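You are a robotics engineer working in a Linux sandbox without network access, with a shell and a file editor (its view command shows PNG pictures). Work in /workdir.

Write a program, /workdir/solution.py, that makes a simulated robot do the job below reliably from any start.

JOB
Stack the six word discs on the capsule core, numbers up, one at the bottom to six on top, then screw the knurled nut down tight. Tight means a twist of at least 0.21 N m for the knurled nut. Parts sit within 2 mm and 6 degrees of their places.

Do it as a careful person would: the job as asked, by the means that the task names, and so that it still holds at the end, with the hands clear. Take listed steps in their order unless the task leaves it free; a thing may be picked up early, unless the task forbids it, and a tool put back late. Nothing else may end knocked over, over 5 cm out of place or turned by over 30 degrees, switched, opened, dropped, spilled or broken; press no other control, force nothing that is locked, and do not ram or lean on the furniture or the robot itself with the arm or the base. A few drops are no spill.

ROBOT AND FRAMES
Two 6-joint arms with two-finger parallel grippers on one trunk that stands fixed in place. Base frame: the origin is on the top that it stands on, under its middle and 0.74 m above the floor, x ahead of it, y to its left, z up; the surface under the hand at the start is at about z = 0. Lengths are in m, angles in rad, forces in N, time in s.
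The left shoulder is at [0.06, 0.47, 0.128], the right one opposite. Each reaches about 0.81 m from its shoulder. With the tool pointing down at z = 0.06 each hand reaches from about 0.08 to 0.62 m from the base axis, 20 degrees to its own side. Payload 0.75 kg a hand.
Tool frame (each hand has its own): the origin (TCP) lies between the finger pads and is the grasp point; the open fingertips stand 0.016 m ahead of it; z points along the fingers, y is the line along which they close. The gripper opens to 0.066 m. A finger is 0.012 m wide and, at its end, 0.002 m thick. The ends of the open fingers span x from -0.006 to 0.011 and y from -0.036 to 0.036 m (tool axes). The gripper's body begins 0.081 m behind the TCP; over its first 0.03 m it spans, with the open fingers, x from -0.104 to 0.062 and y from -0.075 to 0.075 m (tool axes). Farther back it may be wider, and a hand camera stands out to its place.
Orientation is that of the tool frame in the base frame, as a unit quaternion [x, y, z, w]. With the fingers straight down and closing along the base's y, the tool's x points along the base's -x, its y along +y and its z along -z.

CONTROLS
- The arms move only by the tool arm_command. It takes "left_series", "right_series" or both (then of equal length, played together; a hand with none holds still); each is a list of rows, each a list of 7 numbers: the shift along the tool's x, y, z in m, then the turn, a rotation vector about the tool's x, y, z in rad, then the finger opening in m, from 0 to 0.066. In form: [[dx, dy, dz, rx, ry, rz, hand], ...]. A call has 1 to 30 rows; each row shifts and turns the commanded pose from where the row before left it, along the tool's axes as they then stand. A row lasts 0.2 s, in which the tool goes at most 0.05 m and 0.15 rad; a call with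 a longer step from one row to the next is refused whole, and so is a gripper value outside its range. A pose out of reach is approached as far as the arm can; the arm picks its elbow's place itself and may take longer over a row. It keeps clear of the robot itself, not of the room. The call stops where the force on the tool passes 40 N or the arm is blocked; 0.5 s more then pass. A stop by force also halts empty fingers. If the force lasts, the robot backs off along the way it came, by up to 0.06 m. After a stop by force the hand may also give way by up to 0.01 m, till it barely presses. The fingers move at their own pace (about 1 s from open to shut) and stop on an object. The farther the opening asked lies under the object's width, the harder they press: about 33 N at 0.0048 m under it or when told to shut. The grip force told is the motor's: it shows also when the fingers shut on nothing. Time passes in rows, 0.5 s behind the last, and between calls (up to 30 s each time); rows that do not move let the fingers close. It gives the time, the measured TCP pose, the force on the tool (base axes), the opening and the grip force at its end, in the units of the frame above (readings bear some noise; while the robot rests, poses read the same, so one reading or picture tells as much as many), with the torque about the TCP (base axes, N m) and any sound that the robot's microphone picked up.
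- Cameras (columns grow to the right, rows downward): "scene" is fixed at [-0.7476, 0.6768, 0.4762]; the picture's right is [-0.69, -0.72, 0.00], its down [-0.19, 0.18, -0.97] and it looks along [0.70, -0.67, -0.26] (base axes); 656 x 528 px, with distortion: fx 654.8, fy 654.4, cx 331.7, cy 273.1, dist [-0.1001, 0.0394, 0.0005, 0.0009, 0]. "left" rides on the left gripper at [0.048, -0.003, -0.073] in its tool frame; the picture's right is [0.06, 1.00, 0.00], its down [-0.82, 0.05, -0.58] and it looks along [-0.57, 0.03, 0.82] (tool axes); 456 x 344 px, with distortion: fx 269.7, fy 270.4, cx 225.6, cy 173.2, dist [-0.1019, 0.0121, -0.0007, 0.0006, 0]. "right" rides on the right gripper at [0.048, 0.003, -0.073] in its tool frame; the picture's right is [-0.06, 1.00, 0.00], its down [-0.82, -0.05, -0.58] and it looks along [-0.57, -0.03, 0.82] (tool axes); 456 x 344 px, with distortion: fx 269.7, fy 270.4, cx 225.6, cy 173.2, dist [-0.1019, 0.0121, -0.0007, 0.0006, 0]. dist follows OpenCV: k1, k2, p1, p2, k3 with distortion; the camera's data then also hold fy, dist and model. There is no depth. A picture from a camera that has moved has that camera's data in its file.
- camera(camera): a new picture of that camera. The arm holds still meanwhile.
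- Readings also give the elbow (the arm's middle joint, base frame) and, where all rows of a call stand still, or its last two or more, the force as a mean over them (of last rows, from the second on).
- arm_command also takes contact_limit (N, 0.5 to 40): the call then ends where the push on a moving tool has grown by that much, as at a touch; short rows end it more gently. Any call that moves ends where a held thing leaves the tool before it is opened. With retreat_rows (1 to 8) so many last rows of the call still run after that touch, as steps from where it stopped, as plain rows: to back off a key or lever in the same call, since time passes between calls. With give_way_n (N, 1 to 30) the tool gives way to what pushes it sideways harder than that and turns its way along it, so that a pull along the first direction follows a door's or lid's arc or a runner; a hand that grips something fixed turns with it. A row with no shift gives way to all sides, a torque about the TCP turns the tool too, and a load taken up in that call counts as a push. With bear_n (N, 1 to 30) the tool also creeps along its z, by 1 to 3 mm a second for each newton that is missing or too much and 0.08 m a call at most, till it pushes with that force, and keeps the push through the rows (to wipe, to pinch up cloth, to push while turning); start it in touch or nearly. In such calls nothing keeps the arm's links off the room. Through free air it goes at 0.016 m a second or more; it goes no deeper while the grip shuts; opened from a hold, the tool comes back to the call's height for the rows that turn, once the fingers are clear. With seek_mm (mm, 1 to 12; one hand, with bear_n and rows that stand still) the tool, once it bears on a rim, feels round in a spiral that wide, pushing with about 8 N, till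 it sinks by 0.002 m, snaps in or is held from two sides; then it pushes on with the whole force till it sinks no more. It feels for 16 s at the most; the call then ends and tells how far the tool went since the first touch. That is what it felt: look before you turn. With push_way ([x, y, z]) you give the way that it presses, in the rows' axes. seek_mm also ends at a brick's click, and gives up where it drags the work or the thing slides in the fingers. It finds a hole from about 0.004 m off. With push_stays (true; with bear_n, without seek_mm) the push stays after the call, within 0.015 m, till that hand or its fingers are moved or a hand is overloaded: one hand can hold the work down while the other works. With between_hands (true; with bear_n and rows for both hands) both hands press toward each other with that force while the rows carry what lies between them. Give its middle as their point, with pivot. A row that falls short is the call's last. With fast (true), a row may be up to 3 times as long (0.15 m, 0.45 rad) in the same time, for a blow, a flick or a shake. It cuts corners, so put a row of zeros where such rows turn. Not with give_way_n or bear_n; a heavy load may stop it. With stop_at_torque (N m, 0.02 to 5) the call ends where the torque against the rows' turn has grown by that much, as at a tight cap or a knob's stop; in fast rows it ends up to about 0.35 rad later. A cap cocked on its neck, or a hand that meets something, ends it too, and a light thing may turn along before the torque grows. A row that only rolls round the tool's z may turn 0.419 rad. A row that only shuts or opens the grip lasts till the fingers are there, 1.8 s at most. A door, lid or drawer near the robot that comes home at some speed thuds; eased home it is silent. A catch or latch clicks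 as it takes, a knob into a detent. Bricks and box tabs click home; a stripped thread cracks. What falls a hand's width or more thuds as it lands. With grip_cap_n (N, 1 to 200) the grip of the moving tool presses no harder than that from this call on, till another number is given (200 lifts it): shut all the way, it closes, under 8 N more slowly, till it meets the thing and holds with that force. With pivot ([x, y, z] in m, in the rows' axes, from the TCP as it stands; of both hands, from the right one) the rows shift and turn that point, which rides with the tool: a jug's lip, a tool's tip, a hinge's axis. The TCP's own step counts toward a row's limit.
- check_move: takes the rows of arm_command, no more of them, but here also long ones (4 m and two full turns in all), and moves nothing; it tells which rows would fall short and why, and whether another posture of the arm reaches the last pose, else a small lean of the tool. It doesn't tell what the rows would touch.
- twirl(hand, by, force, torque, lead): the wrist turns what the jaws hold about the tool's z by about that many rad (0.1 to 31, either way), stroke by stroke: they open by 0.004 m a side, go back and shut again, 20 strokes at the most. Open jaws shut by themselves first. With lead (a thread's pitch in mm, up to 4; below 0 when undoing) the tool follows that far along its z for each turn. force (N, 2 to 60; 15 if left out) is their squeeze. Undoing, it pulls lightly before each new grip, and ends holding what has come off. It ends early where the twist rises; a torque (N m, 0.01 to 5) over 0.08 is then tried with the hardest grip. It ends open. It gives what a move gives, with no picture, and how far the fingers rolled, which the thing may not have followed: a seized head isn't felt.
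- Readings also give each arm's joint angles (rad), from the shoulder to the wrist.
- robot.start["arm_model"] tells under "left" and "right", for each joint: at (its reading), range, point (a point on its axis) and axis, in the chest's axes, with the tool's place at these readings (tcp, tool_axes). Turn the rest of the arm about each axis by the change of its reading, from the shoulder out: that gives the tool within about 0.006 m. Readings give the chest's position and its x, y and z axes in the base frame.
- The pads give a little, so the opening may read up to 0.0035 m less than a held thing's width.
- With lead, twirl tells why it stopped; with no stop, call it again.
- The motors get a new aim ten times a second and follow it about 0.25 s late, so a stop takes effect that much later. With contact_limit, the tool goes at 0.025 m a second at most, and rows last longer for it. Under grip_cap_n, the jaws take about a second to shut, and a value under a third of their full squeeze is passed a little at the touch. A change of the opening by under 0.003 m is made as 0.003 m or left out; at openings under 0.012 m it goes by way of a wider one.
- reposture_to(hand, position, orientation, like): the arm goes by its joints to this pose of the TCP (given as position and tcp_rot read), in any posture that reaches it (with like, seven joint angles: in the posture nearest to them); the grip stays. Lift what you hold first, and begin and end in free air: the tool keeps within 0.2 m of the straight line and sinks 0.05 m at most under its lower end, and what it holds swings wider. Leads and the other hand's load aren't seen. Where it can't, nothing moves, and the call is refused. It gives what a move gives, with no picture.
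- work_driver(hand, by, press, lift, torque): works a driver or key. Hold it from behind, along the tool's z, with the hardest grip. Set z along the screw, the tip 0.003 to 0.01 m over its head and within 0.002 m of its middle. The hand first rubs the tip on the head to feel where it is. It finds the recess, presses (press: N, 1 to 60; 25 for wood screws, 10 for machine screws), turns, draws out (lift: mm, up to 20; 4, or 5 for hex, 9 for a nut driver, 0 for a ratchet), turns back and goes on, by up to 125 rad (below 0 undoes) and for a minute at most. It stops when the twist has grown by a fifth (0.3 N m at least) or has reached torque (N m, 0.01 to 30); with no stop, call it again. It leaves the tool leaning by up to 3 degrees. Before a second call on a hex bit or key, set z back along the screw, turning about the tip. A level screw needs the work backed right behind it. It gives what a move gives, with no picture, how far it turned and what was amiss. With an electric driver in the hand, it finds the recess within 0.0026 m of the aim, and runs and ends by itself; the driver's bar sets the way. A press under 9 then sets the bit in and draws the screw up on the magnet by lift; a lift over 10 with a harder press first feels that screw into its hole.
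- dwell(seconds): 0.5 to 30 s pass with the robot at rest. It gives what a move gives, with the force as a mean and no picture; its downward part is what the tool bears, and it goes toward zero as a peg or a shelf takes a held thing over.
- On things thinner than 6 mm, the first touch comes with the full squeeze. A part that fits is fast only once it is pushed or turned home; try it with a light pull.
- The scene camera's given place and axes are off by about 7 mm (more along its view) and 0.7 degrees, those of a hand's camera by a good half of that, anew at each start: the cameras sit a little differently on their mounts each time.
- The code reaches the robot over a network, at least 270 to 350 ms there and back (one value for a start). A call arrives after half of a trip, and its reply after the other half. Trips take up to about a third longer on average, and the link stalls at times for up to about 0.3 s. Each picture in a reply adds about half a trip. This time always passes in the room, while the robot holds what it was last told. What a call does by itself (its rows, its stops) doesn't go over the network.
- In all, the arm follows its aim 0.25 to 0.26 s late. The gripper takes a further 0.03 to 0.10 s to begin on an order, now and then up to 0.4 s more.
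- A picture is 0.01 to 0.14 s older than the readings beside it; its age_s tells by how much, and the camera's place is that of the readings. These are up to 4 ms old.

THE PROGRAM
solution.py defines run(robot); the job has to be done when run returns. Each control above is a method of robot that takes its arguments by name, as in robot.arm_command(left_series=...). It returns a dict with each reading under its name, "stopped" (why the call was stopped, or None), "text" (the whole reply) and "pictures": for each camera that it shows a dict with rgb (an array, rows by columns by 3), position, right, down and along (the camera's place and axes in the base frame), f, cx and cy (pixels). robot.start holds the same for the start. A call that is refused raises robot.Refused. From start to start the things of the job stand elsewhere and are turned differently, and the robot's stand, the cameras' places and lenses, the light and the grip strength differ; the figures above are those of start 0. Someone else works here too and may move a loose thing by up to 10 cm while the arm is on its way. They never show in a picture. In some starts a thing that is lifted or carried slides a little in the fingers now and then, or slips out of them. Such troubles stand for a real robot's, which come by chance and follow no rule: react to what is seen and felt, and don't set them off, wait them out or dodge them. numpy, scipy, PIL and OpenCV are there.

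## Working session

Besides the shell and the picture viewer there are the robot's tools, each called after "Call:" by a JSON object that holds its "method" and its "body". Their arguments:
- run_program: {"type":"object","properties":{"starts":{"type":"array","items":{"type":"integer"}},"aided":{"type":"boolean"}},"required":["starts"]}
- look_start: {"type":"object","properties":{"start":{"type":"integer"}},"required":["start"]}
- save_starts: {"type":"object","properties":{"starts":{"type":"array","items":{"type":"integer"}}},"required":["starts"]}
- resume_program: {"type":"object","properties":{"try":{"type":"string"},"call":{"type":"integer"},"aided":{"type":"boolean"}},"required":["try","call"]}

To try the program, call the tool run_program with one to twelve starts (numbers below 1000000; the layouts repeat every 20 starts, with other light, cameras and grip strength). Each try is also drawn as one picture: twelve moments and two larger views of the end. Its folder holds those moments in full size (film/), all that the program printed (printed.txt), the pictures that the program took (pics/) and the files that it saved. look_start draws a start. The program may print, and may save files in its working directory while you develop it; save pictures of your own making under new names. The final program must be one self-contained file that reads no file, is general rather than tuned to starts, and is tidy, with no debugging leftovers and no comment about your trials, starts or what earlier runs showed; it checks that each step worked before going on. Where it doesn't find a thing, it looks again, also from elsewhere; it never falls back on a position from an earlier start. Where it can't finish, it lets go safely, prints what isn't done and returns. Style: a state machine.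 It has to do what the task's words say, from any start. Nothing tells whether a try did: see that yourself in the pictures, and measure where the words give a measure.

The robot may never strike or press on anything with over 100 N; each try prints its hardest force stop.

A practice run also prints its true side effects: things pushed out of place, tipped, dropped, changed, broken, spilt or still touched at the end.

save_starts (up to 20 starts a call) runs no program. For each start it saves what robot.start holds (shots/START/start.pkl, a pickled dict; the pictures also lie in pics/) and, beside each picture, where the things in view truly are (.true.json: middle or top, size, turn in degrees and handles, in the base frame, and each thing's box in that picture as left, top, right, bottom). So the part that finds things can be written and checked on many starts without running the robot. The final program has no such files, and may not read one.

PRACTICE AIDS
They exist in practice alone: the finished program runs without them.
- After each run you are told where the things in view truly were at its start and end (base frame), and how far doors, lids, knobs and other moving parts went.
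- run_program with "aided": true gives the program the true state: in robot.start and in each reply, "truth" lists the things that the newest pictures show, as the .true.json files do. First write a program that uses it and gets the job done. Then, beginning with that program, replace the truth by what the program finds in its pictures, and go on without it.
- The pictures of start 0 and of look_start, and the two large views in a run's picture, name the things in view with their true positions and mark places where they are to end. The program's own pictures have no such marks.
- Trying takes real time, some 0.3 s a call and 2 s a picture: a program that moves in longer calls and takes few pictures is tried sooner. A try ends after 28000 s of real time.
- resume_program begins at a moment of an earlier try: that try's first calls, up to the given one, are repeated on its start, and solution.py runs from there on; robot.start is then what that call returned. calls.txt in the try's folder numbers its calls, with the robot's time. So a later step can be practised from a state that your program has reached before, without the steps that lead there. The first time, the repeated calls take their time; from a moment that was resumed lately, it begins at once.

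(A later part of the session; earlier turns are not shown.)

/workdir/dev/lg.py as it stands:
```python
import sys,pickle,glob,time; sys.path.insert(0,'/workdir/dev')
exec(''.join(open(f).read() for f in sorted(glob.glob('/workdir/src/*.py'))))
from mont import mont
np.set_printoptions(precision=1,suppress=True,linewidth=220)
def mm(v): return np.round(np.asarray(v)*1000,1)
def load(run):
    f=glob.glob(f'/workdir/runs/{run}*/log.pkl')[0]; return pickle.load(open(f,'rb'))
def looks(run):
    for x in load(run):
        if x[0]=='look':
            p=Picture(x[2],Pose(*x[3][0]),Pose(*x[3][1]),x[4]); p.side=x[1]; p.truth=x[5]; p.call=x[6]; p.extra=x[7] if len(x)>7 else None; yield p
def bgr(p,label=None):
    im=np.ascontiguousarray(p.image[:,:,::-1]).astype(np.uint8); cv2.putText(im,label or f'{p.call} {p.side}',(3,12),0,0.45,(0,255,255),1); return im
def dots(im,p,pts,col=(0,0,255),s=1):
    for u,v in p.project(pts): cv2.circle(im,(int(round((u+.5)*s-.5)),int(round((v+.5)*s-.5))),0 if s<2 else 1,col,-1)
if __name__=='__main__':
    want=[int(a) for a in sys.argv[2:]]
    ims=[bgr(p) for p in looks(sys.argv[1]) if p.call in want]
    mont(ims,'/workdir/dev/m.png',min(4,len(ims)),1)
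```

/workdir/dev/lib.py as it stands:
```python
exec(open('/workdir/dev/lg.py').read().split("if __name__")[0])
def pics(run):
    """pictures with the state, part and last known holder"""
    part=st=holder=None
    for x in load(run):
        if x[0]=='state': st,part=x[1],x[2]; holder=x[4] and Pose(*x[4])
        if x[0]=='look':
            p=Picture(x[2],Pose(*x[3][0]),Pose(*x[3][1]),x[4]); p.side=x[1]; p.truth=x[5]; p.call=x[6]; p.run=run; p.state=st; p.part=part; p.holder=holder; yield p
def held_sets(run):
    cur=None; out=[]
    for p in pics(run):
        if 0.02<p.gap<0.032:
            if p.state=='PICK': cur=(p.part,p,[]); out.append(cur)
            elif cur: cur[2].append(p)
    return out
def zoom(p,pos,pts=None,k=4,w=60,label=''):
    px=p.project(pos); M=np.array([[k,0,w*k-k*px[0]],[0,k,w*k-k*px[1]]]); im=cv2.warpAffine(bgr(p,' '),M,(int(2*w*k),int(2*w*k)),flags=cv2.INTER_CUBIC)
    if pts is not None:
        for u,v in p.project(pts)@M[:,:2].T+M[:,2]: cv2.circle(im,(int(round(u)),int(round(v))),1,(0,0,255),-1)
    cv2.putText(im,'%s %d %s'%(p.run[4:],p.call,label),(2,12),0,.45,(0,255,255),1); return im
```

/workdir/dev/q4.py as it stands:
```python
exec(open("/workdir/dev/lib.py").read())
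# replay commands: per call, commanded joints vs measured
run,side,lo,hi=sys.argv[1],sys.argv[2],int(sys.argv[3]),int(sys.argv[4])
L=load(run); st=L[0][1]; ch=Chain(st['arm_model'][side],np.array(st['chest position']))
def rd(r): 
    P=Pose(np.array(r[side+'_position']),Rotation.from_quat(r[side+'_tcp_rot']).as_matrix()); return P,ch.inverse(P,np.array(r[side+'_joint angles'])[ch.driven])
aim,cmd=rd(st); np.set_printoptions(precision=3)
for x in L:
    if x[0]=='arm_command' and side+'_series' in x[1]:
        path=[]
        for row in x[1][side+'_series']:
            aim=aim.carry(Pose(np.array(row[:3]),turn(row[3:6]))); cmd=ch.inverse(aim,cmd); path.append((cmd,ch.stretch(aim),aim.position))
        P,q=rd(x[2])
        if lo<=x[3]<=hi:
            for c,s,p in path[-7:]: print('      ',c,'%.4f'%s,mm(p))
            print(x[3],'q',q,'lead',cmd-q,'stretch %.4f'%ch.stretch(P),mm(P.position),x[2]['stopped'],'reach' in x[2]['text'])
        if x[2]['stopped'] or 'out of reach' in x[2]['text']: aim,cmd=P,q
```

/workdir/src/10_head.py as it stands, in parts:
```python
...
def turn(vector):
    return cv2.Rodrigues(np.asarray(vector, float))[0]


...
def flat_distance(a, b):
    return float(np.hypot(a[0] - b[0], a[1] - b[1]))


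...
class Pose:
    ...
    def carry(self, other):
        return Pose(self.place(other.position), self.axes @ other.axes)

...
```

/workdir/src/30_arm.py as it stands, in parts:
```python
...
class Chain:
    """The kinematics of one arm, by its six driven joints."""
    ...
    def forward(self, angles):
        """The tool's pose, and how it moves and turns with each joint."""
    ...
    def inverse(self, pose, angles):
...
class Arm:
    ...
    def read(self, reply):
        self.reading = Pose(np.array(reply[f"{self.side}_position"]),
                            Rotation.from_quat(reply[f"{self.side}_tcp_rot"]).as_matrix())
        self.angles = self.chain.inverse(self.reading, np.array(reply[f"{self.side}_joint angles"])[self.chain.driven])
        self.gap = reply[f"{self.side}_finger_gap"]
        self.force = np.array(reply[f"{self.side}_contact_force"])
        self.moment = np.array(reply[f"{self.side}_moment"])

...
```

```bash
cd /workdir; grep -n "part 7" runs/018_start18/printed.txt | head -40; sed -n '/== FIND_PART part 7/,$p' runs/018_start18/printed.txt | cut -c1-220 | head -190
```

```text
299:== FIND_PART part 7 [192] t 308.7 cpu 15
301:== PICK part 7 [192] t 308.7 cpu 15
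313:== ALIGN part 7 [201] t 321.5 cpu 16
320:== SEAT_NUT part 7 [205] t 327.5 cpu 16
332:== RUN_DOWN part 7 [214] t 356.3 cpu 17
341:== RUN_DOWN part 7 [221] t 375.9 cpu 17
350:== RUN_DOWN part 7 [229] t 393.5 cpu 17
360:== RUN_DOWN part 7 [244] t 418.4 cpu 18
369:== RUN_DOWN part 7 [254] t 438.1 cpu 18
379:== RUN_DOWN part 7 [267] t 460.7 cpu 18
388:== RUN_DOWN part 7 [274] t 478.9 cpu 19
398:== TIGHTEN part 7 [281] t 492.1 cpu 19
415:== TIGHTEN part 7 [300] t 516.8 cpu 19
431:== INSPECT part 7 [318] t 539.3 cpu 20
438:== FINISH part 7 [322] t 546.5 cpu 20
== FIND_PART part 7 [192] t 308.7 cpu 15
   [192] arm right lean 0.00 target [ 224.3 -145.2   18.4]
== PICK part 7 [192] t 308.7 cpu 15
   [193] r -> [ 224.3 -143.7   75. ] err [-0.1 -0.1  1.8] [ 0.2 -0.5  0.3] F [ 1.  -0.2  2.4] gap 47.8
   [194] note 7[ 220 -147   15]
   [194] recognised [ 219.9 -147.2   14.7] ax [0. 0.]
   [195] r -> [ 219.9 -145.7   36.7] err [-0.2  1.5 -0.2] [-0.1  0.3 -0. ] F [1.1 1.1 2.4] gap 47.8
   [196] target s0.86 v1.00 [ 220.  -147.6   16.6] ax [0. 0.] tool [ 3.3 -0.4 19.9] ax [0.1 0.3]
   [197] r -> [ 220.  -146.1   21.6] err [ 2.5 -1.1  0.5] [ 0.  0. -0.] F [0.4 1.4 3. ] gap 47.8
   [198] settle True miss [ 0.9 -0.5 -0.7] F [0.4 0.2 2.5]
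   [199] target s0.88 v1.00 [ 220.4 -147.8   16.4] ax [0. 0.] tool [1.2 0.5 4.5] ax [ 0.1 -0.2]
   [199] settle True miss [ 0.5 -0.3 -0.5] F [0.4 0.2 2.5]
   [200] grip 0 gap 26.7 force 33.2 at [ 220.8 -146.9   20.4]
   [201] held s0.91 v0.69 [ 1.4 -0.1  3.1] ax [ 0.1 -0.5]
== ALIGN part 7 [201] t 321.5 cpu 16
   [202] r -> [ 335.3 -144.4   92.3] err [-1.9 -1.3 -0.4] [0.2 1.  0.3] F [-4.5 -5.8 -1.3] gap 26.7
   [203] held s0.93 v0.69 [ 1.2 -0.4  4.1] ax [ 0.1 -0.5]
   [203] holder s0.92 v0.60 [ 333.7 -145.3    2.1] ax [ 0.8 -1.5]
   [204] r -> [ 334.5 -146.4   79.2] err [0.2 0.7 1.2] [ 0.3 -0.2 -0.2] F [-0.1  1.3  2.1] gap 26.7
   [205] held s0.93 v0.69 [ 1.2 -0.6  3.8] ax [ 0.1 -0.5]
   [205] holder s0.90 v0.60 [ 334.9 -147.3    2.3] ax [ 0. -0.]
== SEAT_NUT part 7 [205] t 327.5 cpu 16
   [205]     e [ 0.5  0.6 12.4] F [-0.1  1.3  2.1]
   [206]     e [0.1 0.2 9.6] F [ 0.5 -0.4  1.5]
   [207]     e [0.4 0.6 8.3] F [0.2 0.6 2.1]
   [208]     e [-0.3 -0.4  5.9] F [0.3 0.4 2.8]
   [209]     e [0.3 0.3 3.6] F [0.3 0.4 2.8]
   [210]     e [0.2 0.2 2.3] F [1.  1.5 2.3]
   [211]     e [ 0.3 -0.2 -0.3] F [0.5 0.7 3. ]
   [212]     e [ 0.2  0.3 -0.5] F [0.5 1.7 6.7]
   [213] seek [[-0.0003, 0.0, -0.0002]] F [-4.3 -5.4  6. ]
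   [213]     e [-0.4  0.4 -0.7] F [-4.3 -5.4  6. ]
   [214] roll q7 2.669 lead 0.011 at [ 334.6 -146.5   66.4] F [-2.5 -3.9  3.9] M [-16.  -6.   5.]
== RUN_DOWN part 7 [214] t 356.3 cpu 17
   [215] grip 66 gap 65.6 force 0.0 at [ 333.9 -146.2   65.2]
   [215] settle True miss [-0.7  0.3 -1.2] F [-1.6 -1.4  1.8]
   [216] roll q7 -2.688 lead -0.014 at [ 333.6 -145.    64. ] F [-1.3 -3.4  0.6] M [ 15. -11.   0.]
   [217] holder s0.86 v0.80 [ 335.2 -146.6    2. ] ax [-0.1  0.4]
   [217] nut s0.93 v1.00 marks 0.066 in holder [-0.6  0.7 60.4]  disc [ 335 -149   38] y-121 t0 | nut [ 335 -150   53] y62 t0 | core [ 335 -150   28] y-91 t0
   [219] settle True miss [-0.3  1.1  0.1] F [0.2 2.7 3.2]
   [220] grip 0 gap 27.4 force 12.9 at [ 334.2 -146.4   59.7]
   [221] roll q7 2.695 lead 0.004 at [ 334.2 -146.7   56.7] F [-0.6  0.3  3.3] M [-9. -8.  9.]
== RUN_DOWN part 7 [221] t 375.9 cpu 17
   [222] grip 66 gap 65.6 force 0.0 at [ 333.1 -147.1   55.3]
   [222] settle True miss [-1.1 -0.4 -1.4] F [-2.5 -3.   0.9]
   [223] roll q7 -2.700 lead -0.006 at [ 333.2 -146.4   54.8] F [-1.5 -1.4  0.7] M [12. -8.  0.]
   [224] holder s0.83 v0.78 [ 334.7 -146.1    2.2] ax [-0.1  0.6]
   [224] nut s0.93 v1.00 marks 0.065 in holder [-0.3  0.6 59.8]  disc [ 336 -150   38] y-122 t0 | nut [ 335 -150   52] y121 t0 | core [ 335 -150   28] y-92 t0
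   [227] settle True miss [ 0.3  0.3 -0.1] F [-3.9 -4.7 -2.2]
   [228] grip 0 gap 27.4 force 13.2 at [ 334.6 -145.7   61.8]
   [229] roll q7 2.691 lead 0.005 at [ 334.8 -145.7   61.6] F [-0.5 -1.9 -0.9] M [-17.  -4.   9.]
== RUN_DOWN part 7 [229] t 393.5 cpu 17
   [230] grip 66 gap 66.0 force 0.0 at [ 335.1 -144.2   61.6]
   [230] settle True miss [0.3 1.5 0. ] F [1.3 0.1 0.2]
   [231] roll q7 -2.695 lead -0.010 at [ 334.7 -144.1   61.6] F [ 0.8 -0.4 -0.7] M [-9.  1.  1.]
   [232] holder s0.90 v0.80 [ 334.7 -146.6    1.9] ax [-0.1  0.9]
   [232] nut s0.94 v1.00 marks 0.076 in holder [-0.2  0.9 59.3]  disc [ 336 -150   38] y-121 t0 | nut [ 335 -150   51] y175 t0 | core [ 335 -150   28] y-91 t0
   [240] settle False miss [1.2 1.7 2.8] F [ 0.9  0.  -0.2]
   [242] settle True miss [-0.6 -0.6 -2.4] F [3.6 3.7 0.8]
   [243] grip 0 gap 27.4 force 12.8 at [ 332.8 -147.2   58.3]
   [244] roll q7 2.695 lead 0.003 at [ 333.9 -147.2   58.2] F [2.5 2.4 0.9] M [19. -8. -2.]
== RUN_DOWN part 7 [244] t 418.4 cpu 18
   [245] grip 66 gap 66.0 force 0.0 at [ 333.7 -147.3   58.2]
   [245] settle True miss [-0.2 -0.1  0. ] F [2.3 2.6 0.4]
   [246] roll q7 -2.699 lead -0.006 at [ 332.7 -147.6   57.9] F [-0.4  0.2 -1.5] M [ 11. -14.   4.]
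   [247] holder s0.86 v0.81 [ 335.2 -146.4    1.9] ax [-0.2  1. ]
   [247] nut s0.94 v1.00 marks 0.066 in holder [-0.3  1.  58.1]  disc [ 336 -150   38] y-122 t0 | nut [ 335 -150   50] y-133 t0 | core [ 335 -150   28] y-92 t0
   [252] settle True miss [ 0.6  0.8 -1. ] F [1.8 1.2 2.1]
   [253] grip 0 gap 26.9 force 12.5 at [ 334.8 -145.9   59.2]
   [254] roll q7 2.697 lead 0.005 at [ 334.3 -146.4   58.1] F [1.1 0.6 0.7] M [-6.  5.  0.]
== RUN_DOWN part 7 [254] t 438.1 cpu 18
   [255] grip 66 gap 65.6 force 0.0 at [ 334.5 -146.    57.9]
   [255] settle True miss [ 0.2  0.4 -0.2] F [ 0.4 -0.1  0.1]
   [256] roll q7 -2.697 lead -0.007 at [ 333.7 -145.8   57.5] F [1.1 1.7 1.8] M [-6.  7. -4.]
   [257] holder s0.89 v0.79 [ 334.9 -146.7    2. ] ax [-0.3  1.1]
   [257] nut s0.92 v1.00 marks 0.072 in holder [-0.1  0.9 57.4]  disc [ 336 -150   38] y-122 t0 | nut [ 335 -150   49] y-84 t0 | core [ 335 -150   28] y-91 t0
   [265] settle False miss [-0.3 -0.8 -1.8] F [ 1.9  2.6 -0.1]
   [265] settle True miss [-0.3 -0.8 -1.8] F [ 1.9  2.6 -0.1]
   [266] grip 0 gap 27.0 force 12.0 at [ 333.4 -146.8   59.2]
   [267] roll q7 2.687 lead 0.009 at [ 334.3 -147.    59.3] F [0.2 0.5 0.2] M [ 20. -22.   1.]
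== RUN_DOWN part 7 [267] t 460.7 cpu 18
   [268] grip 66 gap 65.6 force 0.1 at [ 334.1 -147.    59.3]
   [268] settle True miss [-0.2  0.   0. ] F [ 1.5  1.9 -0.1]
   [269] roll q7 -2.690 lead -0.009 at [ 333.6 -147.2   59.3] F [0.8 0.1 0.6] M [ -2. -10.  -2.]
   [270] holder s0.87 v0.81 [ 335.1 -147.     2. ] ax [-0.3  1.2]
   [270] nut s0.92 v1.00 marks 0.063 in holder [-0.1  0.9 56.4]  disc [ 335 -150   38] y-121 t0 | nut [ 335 -150   48] y-28 t0 | core [ 335 -150   28] y-90 t0
   [272] settle True miss [-0.6 -0.9  0.3] F [-2.2 -3.4 -2.9]
   [273] grip 0 gap 27.4 force 13.0 at [ 333.6 -146.8   61.9]
   [274] roll q7 2.688 lead 0.011 at [ 334.6 -146.4   62.7] F [ 0.4 -0.8  0.4] M [-7. -4. 12.]
== RUN_DOWN part 7 [274] t 478.9 cpu 19
   [275] grip 66 gap 66.0 force 0.1 at [ 334.2 -146.6   62.8]
   [275] settle True miss [-0.4 -0.2  0.1] F [-2.6 -3.5 -0.4]
   [276] roll q7 -2.687 lead -0.009 at [ 334.9 -145.7   63.1] F [-1.7 -1.9 -0.1] M [ 7. -4. -2.]
   [277] holder s0.90 v0.82 [ 334.8 -146.6    1.8] ax [-0.4  1.2]
   [277] nut s0.93 v1.00 marks 0.052 in holder [-0.8  0.5 53.7]  disc [ 335 -151   38] y-121 t0 | nut [ 335 -150   47] y26 t0 | core [ 335 -150   28] y-90 t0
   [279] settle True miss [-0.2  0.6 -0.5] F [3.9 3.4 0.4]
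   [280] grip 0 gap 27.5 force 12.8 at [ 333.  -146.5   60.2]
   !![281] arm_command: stopped in row 6 (right hand): the torque grew by the amount asked; the commanded pose is now the measured one {'time': 492.1}
   [281] roll q7 -1.305 lead 0.000 at [ 332.5 -144.    59.9] F [0.7 0.1 0. ] M [  1.  -7. -18.]
== TIGHTEN part 7 [281] t 492.1 cpu 19
   [282] grip 66 gap 65.8 force 0.0 at [ 333.  -144.4   59.9]
   [282] settle True miss [ 0.5 -0.4  0. ] F [-0.9 -1.8 -1.1]
   [283] roll q7 -2.690 lead 0.013 at [ 333.1 -144.1   59.8] F [1.5 0.5 1.1] M [-3.  5. -5.]
   [284] holder s0.88 v0.78 [ 335.1 -147.1    1.8] ax [-0.4  1.2]
   [284] nut s0.89 v1.00 marks 0.068 in holder [-0.9  0.4 53.1]  disc [ 335 -150   38] y-119 t0 | nut [ 335 -150   47] y-39 t0 | core [ 335 -150   28] y-88 t0
   [292] settle False miss [-0.4 -0.6 -1.7] F [3.7 4.  0.1]
   [292] settle True miss [-0.4 -0.6 -1.7] F [3.7 4.  0.1]
   [293] grip 0 gap 26.9 force 33.5 at [ 332.1 -147.6   57.6]
   [294] roll q7 -2.669 lead 0.026 at [ 332.1 -147.6   57.6] F [ 3.5  3.8 -0.4] M [-14.  13.   2.]
   [295] roll q7 -2.635 lead 0.032 at [ 332.  -147.5   57.7] F [0.2 0.7 0.3] M [ 17. -20.  11.]
   [296] roll q7 -2.619 lead 0.056 at [ 331.9 -147.5   57.7] F [0.6 1.1 0.2] M [10. -9. 24.]
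   [297] roll q7 -2.580 lead 0.057 at [ 331.9 -147.3   57.8] F [1.6 1.1 0.4] M [ 8. -8. 30.]
   [298] roll q7 -2.545 lead 0.062 at [ 331.8 -147.2   57.9] F [ 1.5  0.8 -0.4] M [13. -7. 35.]
   [299] roll q7 -2.503 lead 0.060 at [ 331.2 -147.2   58.1] F [1.  0.4 0.2] M [ 7.  1. 35.]
   [300] roll q7 -2.469 lead 0.066 at [ 330.9 -147.2   58.1] F [ 2.7  2.9 -0.2] M [-11.  -4.  35.]
   [300] twists [30.]
== TIGHTEN part 7 [300] t 516.8 cpu 19
   [301] grip 66 gap 66.0 force 0.1 at [ 330.9 -147.2   58.2]
   [301] settle True miss [0.  0.  0.1] F [ 1.4  2.6 -1.3]
   [302] roll q7 -2.694 lead 0.017 at [ 331.1 -147.7   58.3] F [ 0.8  1.5 -1.5] M [-6.  0. -3.]
   [303] holder s0.83 v0.81 [ 335.  -146.6    2. ] ax [-0.4  1.2]
   [303] nut s0.92 v1.00 marks 0.061 in holder [-0.5  0.9 54.4]  disc [ 335 -150   38] y-122 t0 | nut [ 335 -150   47] y-47 t0 | core [ 335 -150   28] y-91 t0
   [311] settle False miss [ 0.  -0.6  0.8] F [-3.9 -4.5 -1.8]
   [311] settle True miss [ 0.  -0.6  0.8] F [-3.9 -4.5 -1.8]
   [312] grip 0 gap 26.5 force 33.4 at [ 334.2 -145.9   64. ]
   [313] roll q7 -2.673 lead 0.037 at [ 334.3 -146.1   64. ] F [-3.2 -4.5  0.5] M [ 18. -10.  10.]
   [314] roll q7 -2.660 lead 0.064 at [ 334.2 -146.1   64. ] F [-2.6 -3.9 -0.2] M [21. -9. 33.]
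   [315] roll q7 -2.620 lead 0.064 at [ 334.2 -146.    64. ] F [-2.9 -4.8  0.9] M [13.  1. 39.]
   [316] roll q7 -2.591 lead 0.075 at [ 334.4 -145.9   64. ] F [-1.7 -3.1  0. ] M [-10.  -2.  45.]
   [317] roll q7 -2.551 lead 0.075 at [ 334.7 -145.9   64. ] F [-1.  -2.3  0.9] M [-9. -2. 47.]
   [318] grip 66 gap 65.6 force 0.0 at [ 334.4 -145.4   64.1]
   [318] twists [30. 39.]
== INSPECT part 7 [318] t 539.3 cpu 20
   [319] r -> [ 335.  -176.6  110. ] err [ 0.4 -0.2 -2.5] [ 0.1  0.3 -0.2] F [ 5.6  5.3 -1.4] gap 65.6
   [321] r -> [ 335.  -146.6  140. ] err [-0.6 -0.4  0.1] [-0.3 -0.3  0.2] F [-5.2 -4.9 -1.7] gap 65.6
   [322] holder s0.96 v0.97 [ 335.6 -148.9    1.6] ax [-0.3  1.6] tilt [-0.1  0.3 -0. ]
   [322] holder s0.94 v0.66 [ 335.  -145.1    1.5] ax [ 0. -0.]
   [322] nut s0.97 v1.00 marks 0.052 in holder [-0.4 -1.  56. ]  disc [ 335 -150   38] y-123 t0 | nut [ 335 -150   47] y-52 t0 | core [ 335 -150   28] y-92 t0
   [322] inspected s0.97 v1.00 top [-0.4 -1.  56. ] 0.05234586447477341
== FINISH part 7 [322] t 546.5 cpu 20
   [323] grip 66 gap 65.6 force 0.1 at [ 334.6 -146.8  140.2]
   [324] r -> [ 240. -380.  220.] err [ 5.3 -1.7 -1.7] [ 0.5 -0.4  0.3] F [4.4 2.8 1.8] gap 65.6
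Done: six discs are stacked and the nut has taken a twist of about 0.39 N m.
```

```bash
cd /workdir; for r in 0 13 18 5; do echo start $r; grep -h -- '->' runs/018_start$r/printed.txt | python -c "
import sys,re
for l in sys.stdin:
    m=re.search(r'err \[([^\]]*)\]',l)
    e=[float(v) for v in m.group(1).split()]
    if max(abs(v) for v in e)>5: print(l.rstrip()[:150])
"; done; python dev/q4.py 018_start0 right 181 186
```

```text
start 0
   [78] r -> [125.6 150.4  79.8] err [ 0.3 -1.5 -6. ] [-0.3 -0.2  0.3] F [ 0.  -4.   1.3] gap 47.9
   [117] r -> [187.6 150.4  79.8] err [  0.6  -2.6 -11.8] [-1.4  0.3 -0.1] F [ -2.1 -11.6   0. ] gap 47.6
   [119] r -> [187.8 148.   43.9] err [1.2 3.  5.1] [ 0.6 -0.2 -0.4] F [0.1 0.9 3.5] gap 47.6
   [147] r -> [125.   32.1  79.5] err [ 4.1 -4.  -9.4] [-1.8  0.1 -0.3] F [-1.3 -8.9 -0.2] gap 47.9
   [183] r -> [183.9  90.9  79.5] err [ 1.6 -1.2 14.1] [ 0.7 -0.2  0.2] F [ -3.2 -15.   -2.1] gap 47.6
   [185] r -> [186.7  91.7  44.1] err [ -0.2  -0.4 -14.2] [-0.8  0.1  0. ] F [0.4 3.1 2.5] gap 47.6
   [207] r -> [ 260. -175.  170.] err [ 9.3 -6.  -5.5] [-0.1  0.  -1. ] F [ 1.3  0.4 -4. ] gap 66.1
start 13
   [138] l -> [287.3  48.   71.1] err [-1.  -1.   5.2] [-0.5 -0.2  0.1] F [ 1.2 -0.8  2.7] gap 28.7
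   [182] l -> [174.1 -89.3  75. ] err [-0.7 -0.9 13.4] [-0.9 -0.7  0.3] F [ 1.7 -6.1  2.9] gap 47.9
   [184] l -> [174.6 -86.6  36.5] err [  0.3   1.3 -13.1] [1.2 0.4 0.6] F [ 0.4 -1.5  3.2] gap 47.9
start 18
   [104] r -> [293.2  93.6  79.8] err [-2.  -2.1 -8. ] [-1.2 -0.   0.1] F [ -6.  -12.9  -0.4] gap 47.9
   [106] r -> [295.2  94.4  46.5] err [4.2 2.  5.5] [ 0.8 -0.2 -0.5] F [0.4 1.3 2.5] gap 47.9
   [173] r -> [ 336.3 -140.3   73.5] err [0.5 0.8 5.3] [ 0.1 -0.9  0. ] F [-0.2  0.8  2.4] gap 28.7
   [324] r -> [ 240. -380.  220.] err [ 5.3 -1.7 -1.7] [ 0.5 -0.4  0.3] F [4.4 2.8 1.8] gap 65.6
start 5
   [63] l -> [220.  30. 200.] err [-6.4 -1.4  0. ] [ 0.5 -0.6 -0.4] F [-3.   9.8 -3.2] gap 65.9
   [219] l -> [220.  30. 200.] err [-8.4 -3.5  0.1] [ 0.3 -0.8 -0.2] F [-1.8  9.2 -4. ] gap 65.9
   [299] l -> [220.  30. 200.] err [-8.1 -2.4 -0.2] [ 0.4 -0.6 -0.2] F [-2.8  9.3 -3.6] gap 65.9
       [ 1.289  0.191  1.945 -0.13   1.089 -0.216] 0.3886 [ 180.1 -137.4   52.8]
       [ 1.289  0.155  1.915 -0.13   1.155 -0.216] 0.3955 [ 180.7 -137.8   74. ]
       [ 1.289  0.122  1.88  -0.117  1.221 -0.239] 0.4034 [ 179.  -137.8   95. ]
       [ 1.249  0.027  1.978 -0.078  1.167 -0.29 ] 0.3809 [ 179.1 -157.6  101.1]
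       [ 1.206 -0.068  2.054 -0.032  1.131 -0.351] 0.3626 [ 179.  -174.8  110.7]
       [ 1.206 -0.068  2.054 -0.032  1.131 -0.351] 0.3626 [ 179.  -174.8  110.7]
181 q [ 1.212 -0.053  2.046 -0.039  1.136 -0.344] lead [-0.006 -0.015  0.009  0.007 -0.004 -0.007] stretch 0.3647 [ 179.  -173.   108.4] None False
       [ 1.319  0.461  1.36  -0.009  1.303 -0.258] 0.5062 [181.4  -4.7  96.4]
       [ 1.329  0.545  1.226 -0.001  1.352 -0.241] 0.5273 [181.1  19.4  94.7]
       [ 1.337  0.637  1.072 -0.001  1.412 -0.241] 0.5487 [182.2  43.2  92.9]
       [ 1.346  0.744  0.886  0.006  1.489 -0.226] 0.5702 [181.9  67.2  91.2]
       [ 1.353  0.885  0.628  0.006  1.604 -0.226] 0.5918 [182.9  90.9  89.4]
       [ 1.353  0.85   0.682  0.006  1.558 -0.226] 0.5881 [183.1  91.6  93.6]
       [ 1.353  0.85   0.682  0.006  1.558 -0.226] 0.5881 [183.1  91.6  93.6]
183 q [ 1.349  0.857  0.668  0.002  1.576 -0.225] lead [ 0.004 -0.007  0.014  0.004 -0.018 -0.   ] stretch 0.5892 [185.5  89.7  93.6] None False
       [ 1.353  0.882  0.682  0.006  1.558 -0.226] 0.5881 [182.8  90.2  75.1]
       [ 1.353  0.891  0.694  0.006  1.54  -0.226] 0.5872 [182.9  90.6  66.1]
       [ 1.353  0.902  0.705  0.006  1.524 -0.226] 0.5864 [183.   91.   57.1]
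       [ 1.345  0.913  0.713  0.006  1.509 -0.226] 0.5858 [187.3  90.5  48.1]
       [ 1.345  0.916  0.746  0.006  1.474 -0.226] 0.5832 [187.2  90.1  36.9]
       [ 1.345  0.92   0.774  0.006  1.44  -0.226] 0.5808 [187.1  89.6  25.6]
       [ 1.345  0.92   0.774  0.006  1.44  -0.226] 0.5808 [187.1  89.6  25.6]
185 q [ 1.349  0.918  0.764  0.     1.446 -0.223] lead [-0.004  0.002  0.01   0.005 -0.006 -0.003] stretch 0.5817 [186.5  91.3  29.9] None False
```

```bash
cd /workdir; cat dev/k4.py; sed -n 1,12p dev/k3.py; python - <<'E'
import pickle
s=pickle.load(open('/workdir/shots/0/start.pkl','rb'))
print(s['arm_model'])
print([k for k in s])
E
```

```text
import sys
exec(open('/workdir/dev/lg.py').read().split("if __name__")[0])
np.set_printoptions(precision=3)
def series(run,side):
    L=load(run); st=L[0][1]; ch=Chain(st['arm_model'][side],np.array(st['chest position']))
    def rd(r):
        P=Pose(np.array(r[side+'_position']),Rotation.from_quat(r[side+'_tcp_rot']).as_matrix())
        return P,ch.inverse(P,np.array(r[side+'_joint angles'])[ch.driven])
    aim,q=rd(st); out=[]
    for x in L:
        if x[0]!='arm_command' or side+'_series' not in x[1]: continue
        if x[2]['stopped'] or len(x[1])>1: break
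        for row in x[1][side+'_series']: aim=aim.carry(Pose(np.array(row[:3]),turn(row[3:6])))
        P,q=rd(x[2]); c=ch.inverse(aim,q); J=ch.forward(q)[1]
        tau=J.T@np.r_[x[2][side+'_contact_force'],x[2][side+'_moment']]
        out.append(np.r_[c-q,tau,q,flat_distance(P.position,ch.shoulder),P.position[2]])
    return np.array(out)
if __name__=='__main__':
  ims=[]
  for run,side in [('009','left'),('008','left'),('007','left'),('015','right'),('006_start30','left'),('006_start30','right')]:
    D=series(run,side); print(run,side,len(D))
    if len(D)<8: continue
    row=[]
    for j in range(6):
        A=np.c_[D[:,j],np.ones(len(D))]; k=np.linalg.lstsq(A,D[:,6+j],rcond=None)[0]; res=D[:,6+j]-A@k
        print('  j%d kp %.1f zero at %.4f  rms %.3f (%.4f rad) tau range %.2f %.2f'%(j,-k[0],-k[1]/k[0],res.std(),res.std()/abs(k[0]),*np.percentile(D[:,6+j],[5,95])))
        im=np.full((220,280,3),255,np.uint8); x=D[:,j]; y=D[:,6+j]
        for u,v in zip((x-x.min())/np.ptp(x)*260+10,(y-y.min())/np.ptp(y)*190+20): cv2.circle(im,(int(u),int(v)),2,(0,0,0),-1)
        cv2.putText(im,'%s j%d x %.3f..%.3f y %.2f..%.2f'%(run[:3],j,x.min(),x.max(),y.min(),y.max()),(2,12),0,.38,(0,0,255),1); row.append(im)
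    ims.append(np.hstack(row))
  cv2.imwrite('/workdir/dev/m.png',np.vstack(ims))
import pickle,numpy as np,sys
exec(''.join(open(f'src/{f}').read() for f in('10_head.py','20_vision.py','30_arm.py')))
np.set_printoptions(precision=2,suppress=True,linewidth=200)
L=pickle.load(open('runs/007_start21/log.pkl','rb'));st=L[0][1]
class R: start=st
a=Arm(R,'left');aim=a.pose;c=a.angles
C=[x for x in L if x[0]=='arm_command'];X=[];Y=[]
for i,(n,k,r,_) in enumerate(C):
    if 'left_series' not in k: continue
    for row in k['left_series']: aim=aim.carry(Pose(np.array(row[:3]),turn(row[3:6])))
    a.read(r);c=a.chain.inverse(aim,a.angles);q=np.array(r['left_joint angles'])[a.chain.driven]
    tau=a.chain.forward(a.angles)[1].T@np.r_[a.force,a.moment]
{'left': {'at': [0.93288, 0.42167, 0.0, 1.00636, 0.0007, 1.73084, 0.92729], 'range': [[-3.05433, 3.05433], [-1.81514, 1.22173], [0.0, 0.0], [0.03491, 3.10669], [-3.05433, 3.05433], [-1.8326, 2.19911], [-3.05433, 3.05433]], 'point': [[0.06, 0.47, -0.048], [0.06, 0.47, 0.0], [0.06, 0.47, 0.0], [0.1655, 0.3277, 0.2494], [0.2833, 0.1687, 0.2779], [0.3423, 0.0892, 0.2921], [0.3412, 0.0906, 0.1874]], 'axis': [[0.0, 0.0, -1.0], [0.8034, 0.5955, 0.0], [0.0, 0.0, 0.0], [0.8034, 0.5955, 0.0], [-0.5894, 0.7952, -0.1423], [0.8034, 0.5954, -0.0007], [0.0108, -0.0134, 0.9999]], 'slides': [False, False, False, False, False, False, False], 'tcp': [0.3402, 0.0918, 0.0924], 'tool_axes': [[-0.9999, 0.0049, 0.01], [0.005, 0.9999, 0.0133], [-0.01, 0.0134, -0.9999]]}, 'right': {'at': [0.86848, 0.0377, 0.0, 1.43623, -0.0014, 1.68285, 0.86307], 'range': [[-3.05433, 3.05433], [-1.81514, 1.22173], [0.0, 0.0], [0.03491, 3.10669], [-3.05433, 3.05433], [-1.8326, 2.19911], [-3.05433, 3.05433]], 'point': [[0.06, -0.47, -0.048], [0.06, -0.47, 0.0], [0.06, -0.47, 0.0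], [0.1057, -0.416, 0.2976], [0.2343, -0.264, 0.3169], [0.2986, -0.188, 0.3266], [0.2977, -0.1893, 0.2219]], 'axis': [[0.0, 0.0, 1.0], [-0.7633, 0.646, 0.0], [0.0, 0.0, 0.0], [-0.7633, 0.646, 0.0], [0.643, 0.7597, 0.0968], [-0.7632, 0.6461, -0.0013], [-0.0087, -0.0124, -0.9999]], 'slides': [False, False, False, False, False, False, False], 'tcp': [0.297, -0.1905, 0.1269], 'tool_axes': [[-1.0, -0.0044, 0.008], [-0.0045, 0.9999, -0.0124], [-0.0079, -0.0124, -0.9999]]}}
['stopped', 'text', 'time', 'left_position', 'left_tcp_rot', 'left_contact_force', 'left_moment', 'left_finger_gap', 'left_grasp_force', 'left_joint angles', 'left_elbow', 'right_position', 'right_tcp_rot', 'right_contact_force', 'right_moment', 'right_finger_gap', 'right_grasp_force', 'right_joint angles', 'right_elbow', 'chest position', 'chest axes', 'pictures', 'arm_model']
```

```bash
cd /workdir; cat > dev/k5.py <<'E'
exec(open("/workdir/dev/lib.py").read())
np.set_printoptions(precision=3)
def series(run,side):
    L=load(run); st=L[0][1]; ch=Chain(st['arm_model'][side],np.array(st['chest position']))
    def rd(r):
        P=Pose(np.array(r[side+'_position']),Rotation.from_quat(r[side+'_tcp_rot']).as_matrix())
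        return P,ch.inverse(P,np.array(r[side+'_joint angles'])[ch.driven])
    aim,q=rd(st); c=q; out=[]
    for x in L:
        if x[0]!='arm_command' or side+'_series' not in x[1]: continue
        if x[2]['stopped'] or 'bear_n' in x[1] or 'out of reach' in x[2]['text']: break
        c0=c
        for row in x[1][side+'_series']:
            aim=aim.carry(Pose(np.array(row[:3]),turn(row[3:6]))); cp=c; c=ch.inverse(aim,c)
            if np.abs(c-cp).max()>1e-6: last=c-cp
        q0=q; P,q=rd(x[2]); J=ch.forward(q)[1]
        tau=J.T@np.r_[x[2][side+'_contact_force'],x[2][side+'_moment']]
        out.append(np.r_[c-q,tau,q,q-q0,last,flat_distance(P.position,ch.shoulder),P.position[2],x[3],len(x[1][side+'_series'])])
    return np.array(out)
if __name__=='__main__':
  ims=[]
  for run,side in [('018_start0','right'),('018_start13','left'),('018_start13','right'),('018_start18','right'),('017','left')]:
    D=series(run,side); print(run,side,len(D))
    if len(D)<8: continue
    row=[]
    for j in range(6):
        A=np.c_[D[:,j],np.ones(len(D))]; k=np.linalg.lstsq(A,D[:,6+j],rcond=None)[0]; res=D[:,6+j]-A@k
        print('  j%d kp %.1f zero at %.4f  rms %.3f (%.4f rad) tau range %.2f %.2f'%(j,-k[0],-k[1]/k[0],res.std(),res.std()/abs(k[0]),*np.percentile(D[:,6+j],[5,95])))
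        im=np.full((220,280,3),255,np.uint8); x=D[:,j]; y=D[:,6+j]
        for u,v,r in zip((x-x.min())/np.ptp(x)*260+10,(y-y.min())/np.ptp(y)*190+20,D[:,30]): cv2.circle(im,(int(u),int(v)),2,(0,0,int(np.clip((r-.3)/.3,0,1)*255)),-1)
        cv2.putText(im,'%s j%d x %.3f..%.3f y %.2f..%.2f'%(run[9:],j,x.min(),x.max(),y.min(),y.max()),(2,12),0,.38,(0,0,255),1); row.append(im)
    ims.append(np.hstack(row))
  cv2.imwrite('/workdir/dev/m.png',np.vstack(ims))
E
python dev/k5.py
```

```text
018_start0 right 118
  j0 kp 14.1 zero at -0.0053  rms 0.228 (0.0162 rad) tau range -0.43 0.31
  j1 kp 41.3 zero at -0.0090  rms 0.736 (0.0178 rad) tau range -1.64 0.91
  j2 kp 108.5 zero at -0.0008  rms 1.206 (0.0111 rad) tau range -1.73 2.67
  j3 kp 0.4 zero at 0.0188  rms 0.096 (0.2237 rad) tau range -0.16 0.16
  j4 kp 30.9 zero at -0.0001  rms 0.815 (0.0264 rad) tau range -1.02 1.78
  j5 kp -1.3 zero at -0.0069  rms 0.031 (0.0236 rad) tau range -0.06 0.04
018_start13 left 19
  j0 kp 9.2 zero at -0.0022  rms 0.236 (0.0255 rad) tau range -0.33 0.29
  j1 kp 77.1 zero at -0.0121  rms 0.900 (0.0117 rad) tau range -2.57 0.49
  j2 kp 130.8 zero at 0.0013  rms 0.935 (0.0072 rad) tau range -1.95 1.95
  j3 kp 5.4 zero at 0.0113  rms 0.121 (0.0226 rad) tau range -0.15 0.20
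  j4 kp 24.6 zero at -0.0034  rms 0.632 (0.0257 rad) tau range -1.09 1.21
  j5 kp 1.1 zero at 0.0031  rms 0.026 (0.0229 rad) tau range -0.03 0.05
018_start13 right 3
018_start18 right 44
  j0 kp 65.8 zero at -0.0001  rms 0.243 (0.0037 rad) tau range -0.40 0.43
  j1 kp 42.9 zero at -0.0118  rms 0.896 (0.0209 rad) tau range -1.56 0.95
  j2 kp 119.3 zero at 0.0004  rms 1.235 (0.0104 rad) tau range -2.02 2.76
  j3 kp 5.1 zero at -0.0010  rms 0.126 (0.0244 rad) tau range -0.19 0.24
  j4 kp -2.7 zero at -0.0567  rms 0.851 (0.3150 rad) tau range -0.99 2.04
  j5 kp -2.0 zero at 0.0017  rms 0.028 (0.0141 rad) tau range -0.05 0.04
017 left 0
```

View /workdir/dev/m.png

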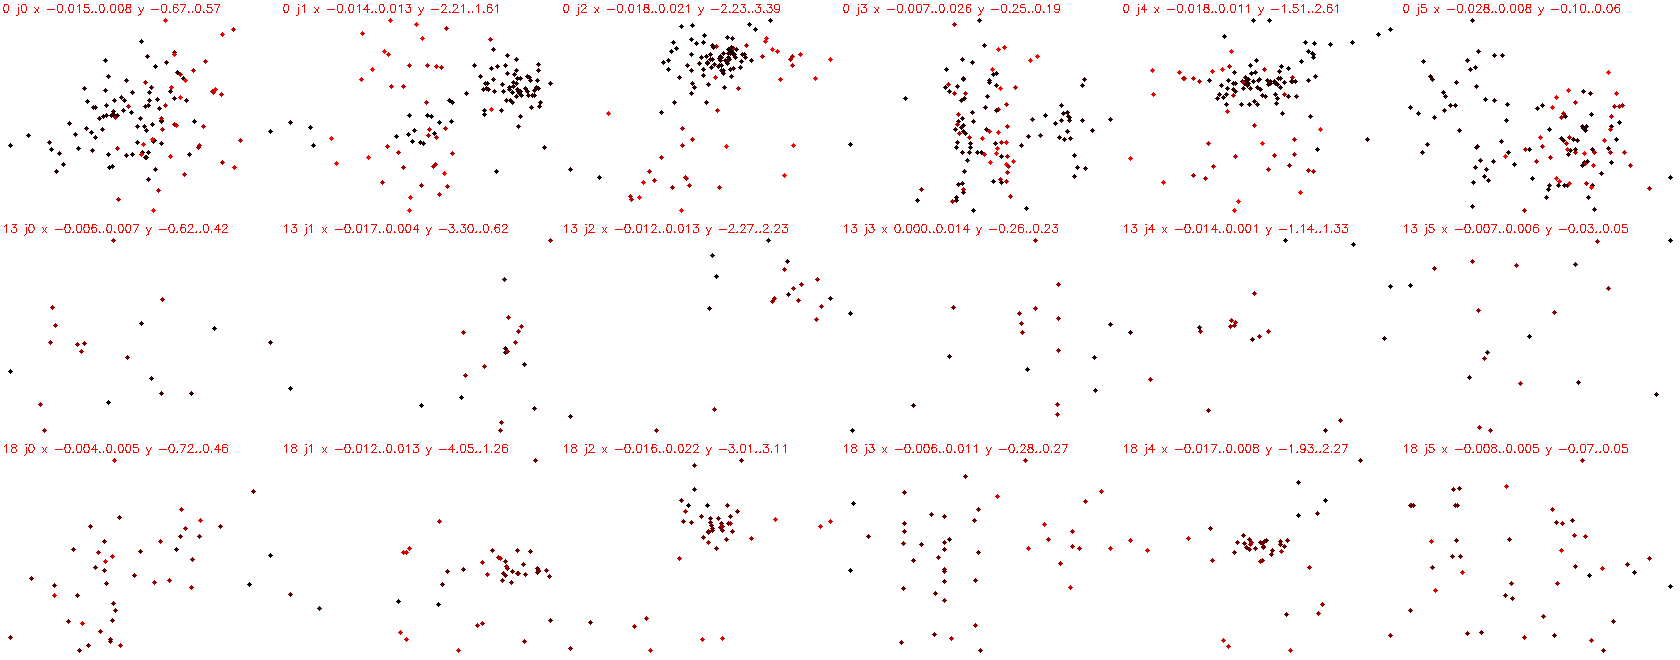

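```bash
cd /workdir; cat > dev/k6.py <<'E'
exec(open("/workdir/dev/k5.py").read().split("if __name__")[0])
ims=[]
for run,side in [('018_start0','right'),('018_start13','left'),('018_start18','right'),('018_start5','right'),('018_start5','left'),('009','left'),('015','right')]:
    D=series(run,side); print(run,side,len(D))
    if len(D)<8: continue
    row=[]
    for j in range(5):
        im=np.full((200,330,3),255,np.uint8); y=D[:,j]; x=D[:,30]; dq=D[:,18+j]; last=D[:,24+j]
        for g in(-.02,-.01,0,.01,.02): cv2.line(im,(0,int(100-g*3500)),(329,int(100-g*3500)),(220,220,220) if g else (150,150,150))
        for u,v,d,l,n in zip(x,y,dq,last,D[:,33]):
            col=(0,0,255) if l>1e-3 and d>1e-3 else (255,0,0) if l<-1e-3 and d<-1e-3 else (0,180,0) if l>1e-3 else (200,200,0) if l<-1e-3 else (120,120,120)
            cv2.circle(im,(int((u-.15)/.5*320),int(100-v*3500)),3 if n>3 else 1,col,1 if n>3 else -1)
        cv2.putText(im,'%s %s j%d'%(run,side,j),(2,12),0,.38,(0,0,0),1); cv2.rectangle(im,(0,0),(329,199),(0,0,0)); row.append(im)
    ims.append(np.hstack(row))
cv2.imwrite('/workdir/dev/m.png',np.vstack(ims))
E
python dev/k6.py
```

```text
018_start0 right 118
018_start13 left 19
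018_start18 right 44
018_start5 right 21
018_start5 left 63
009 left 118
015 right 21
```

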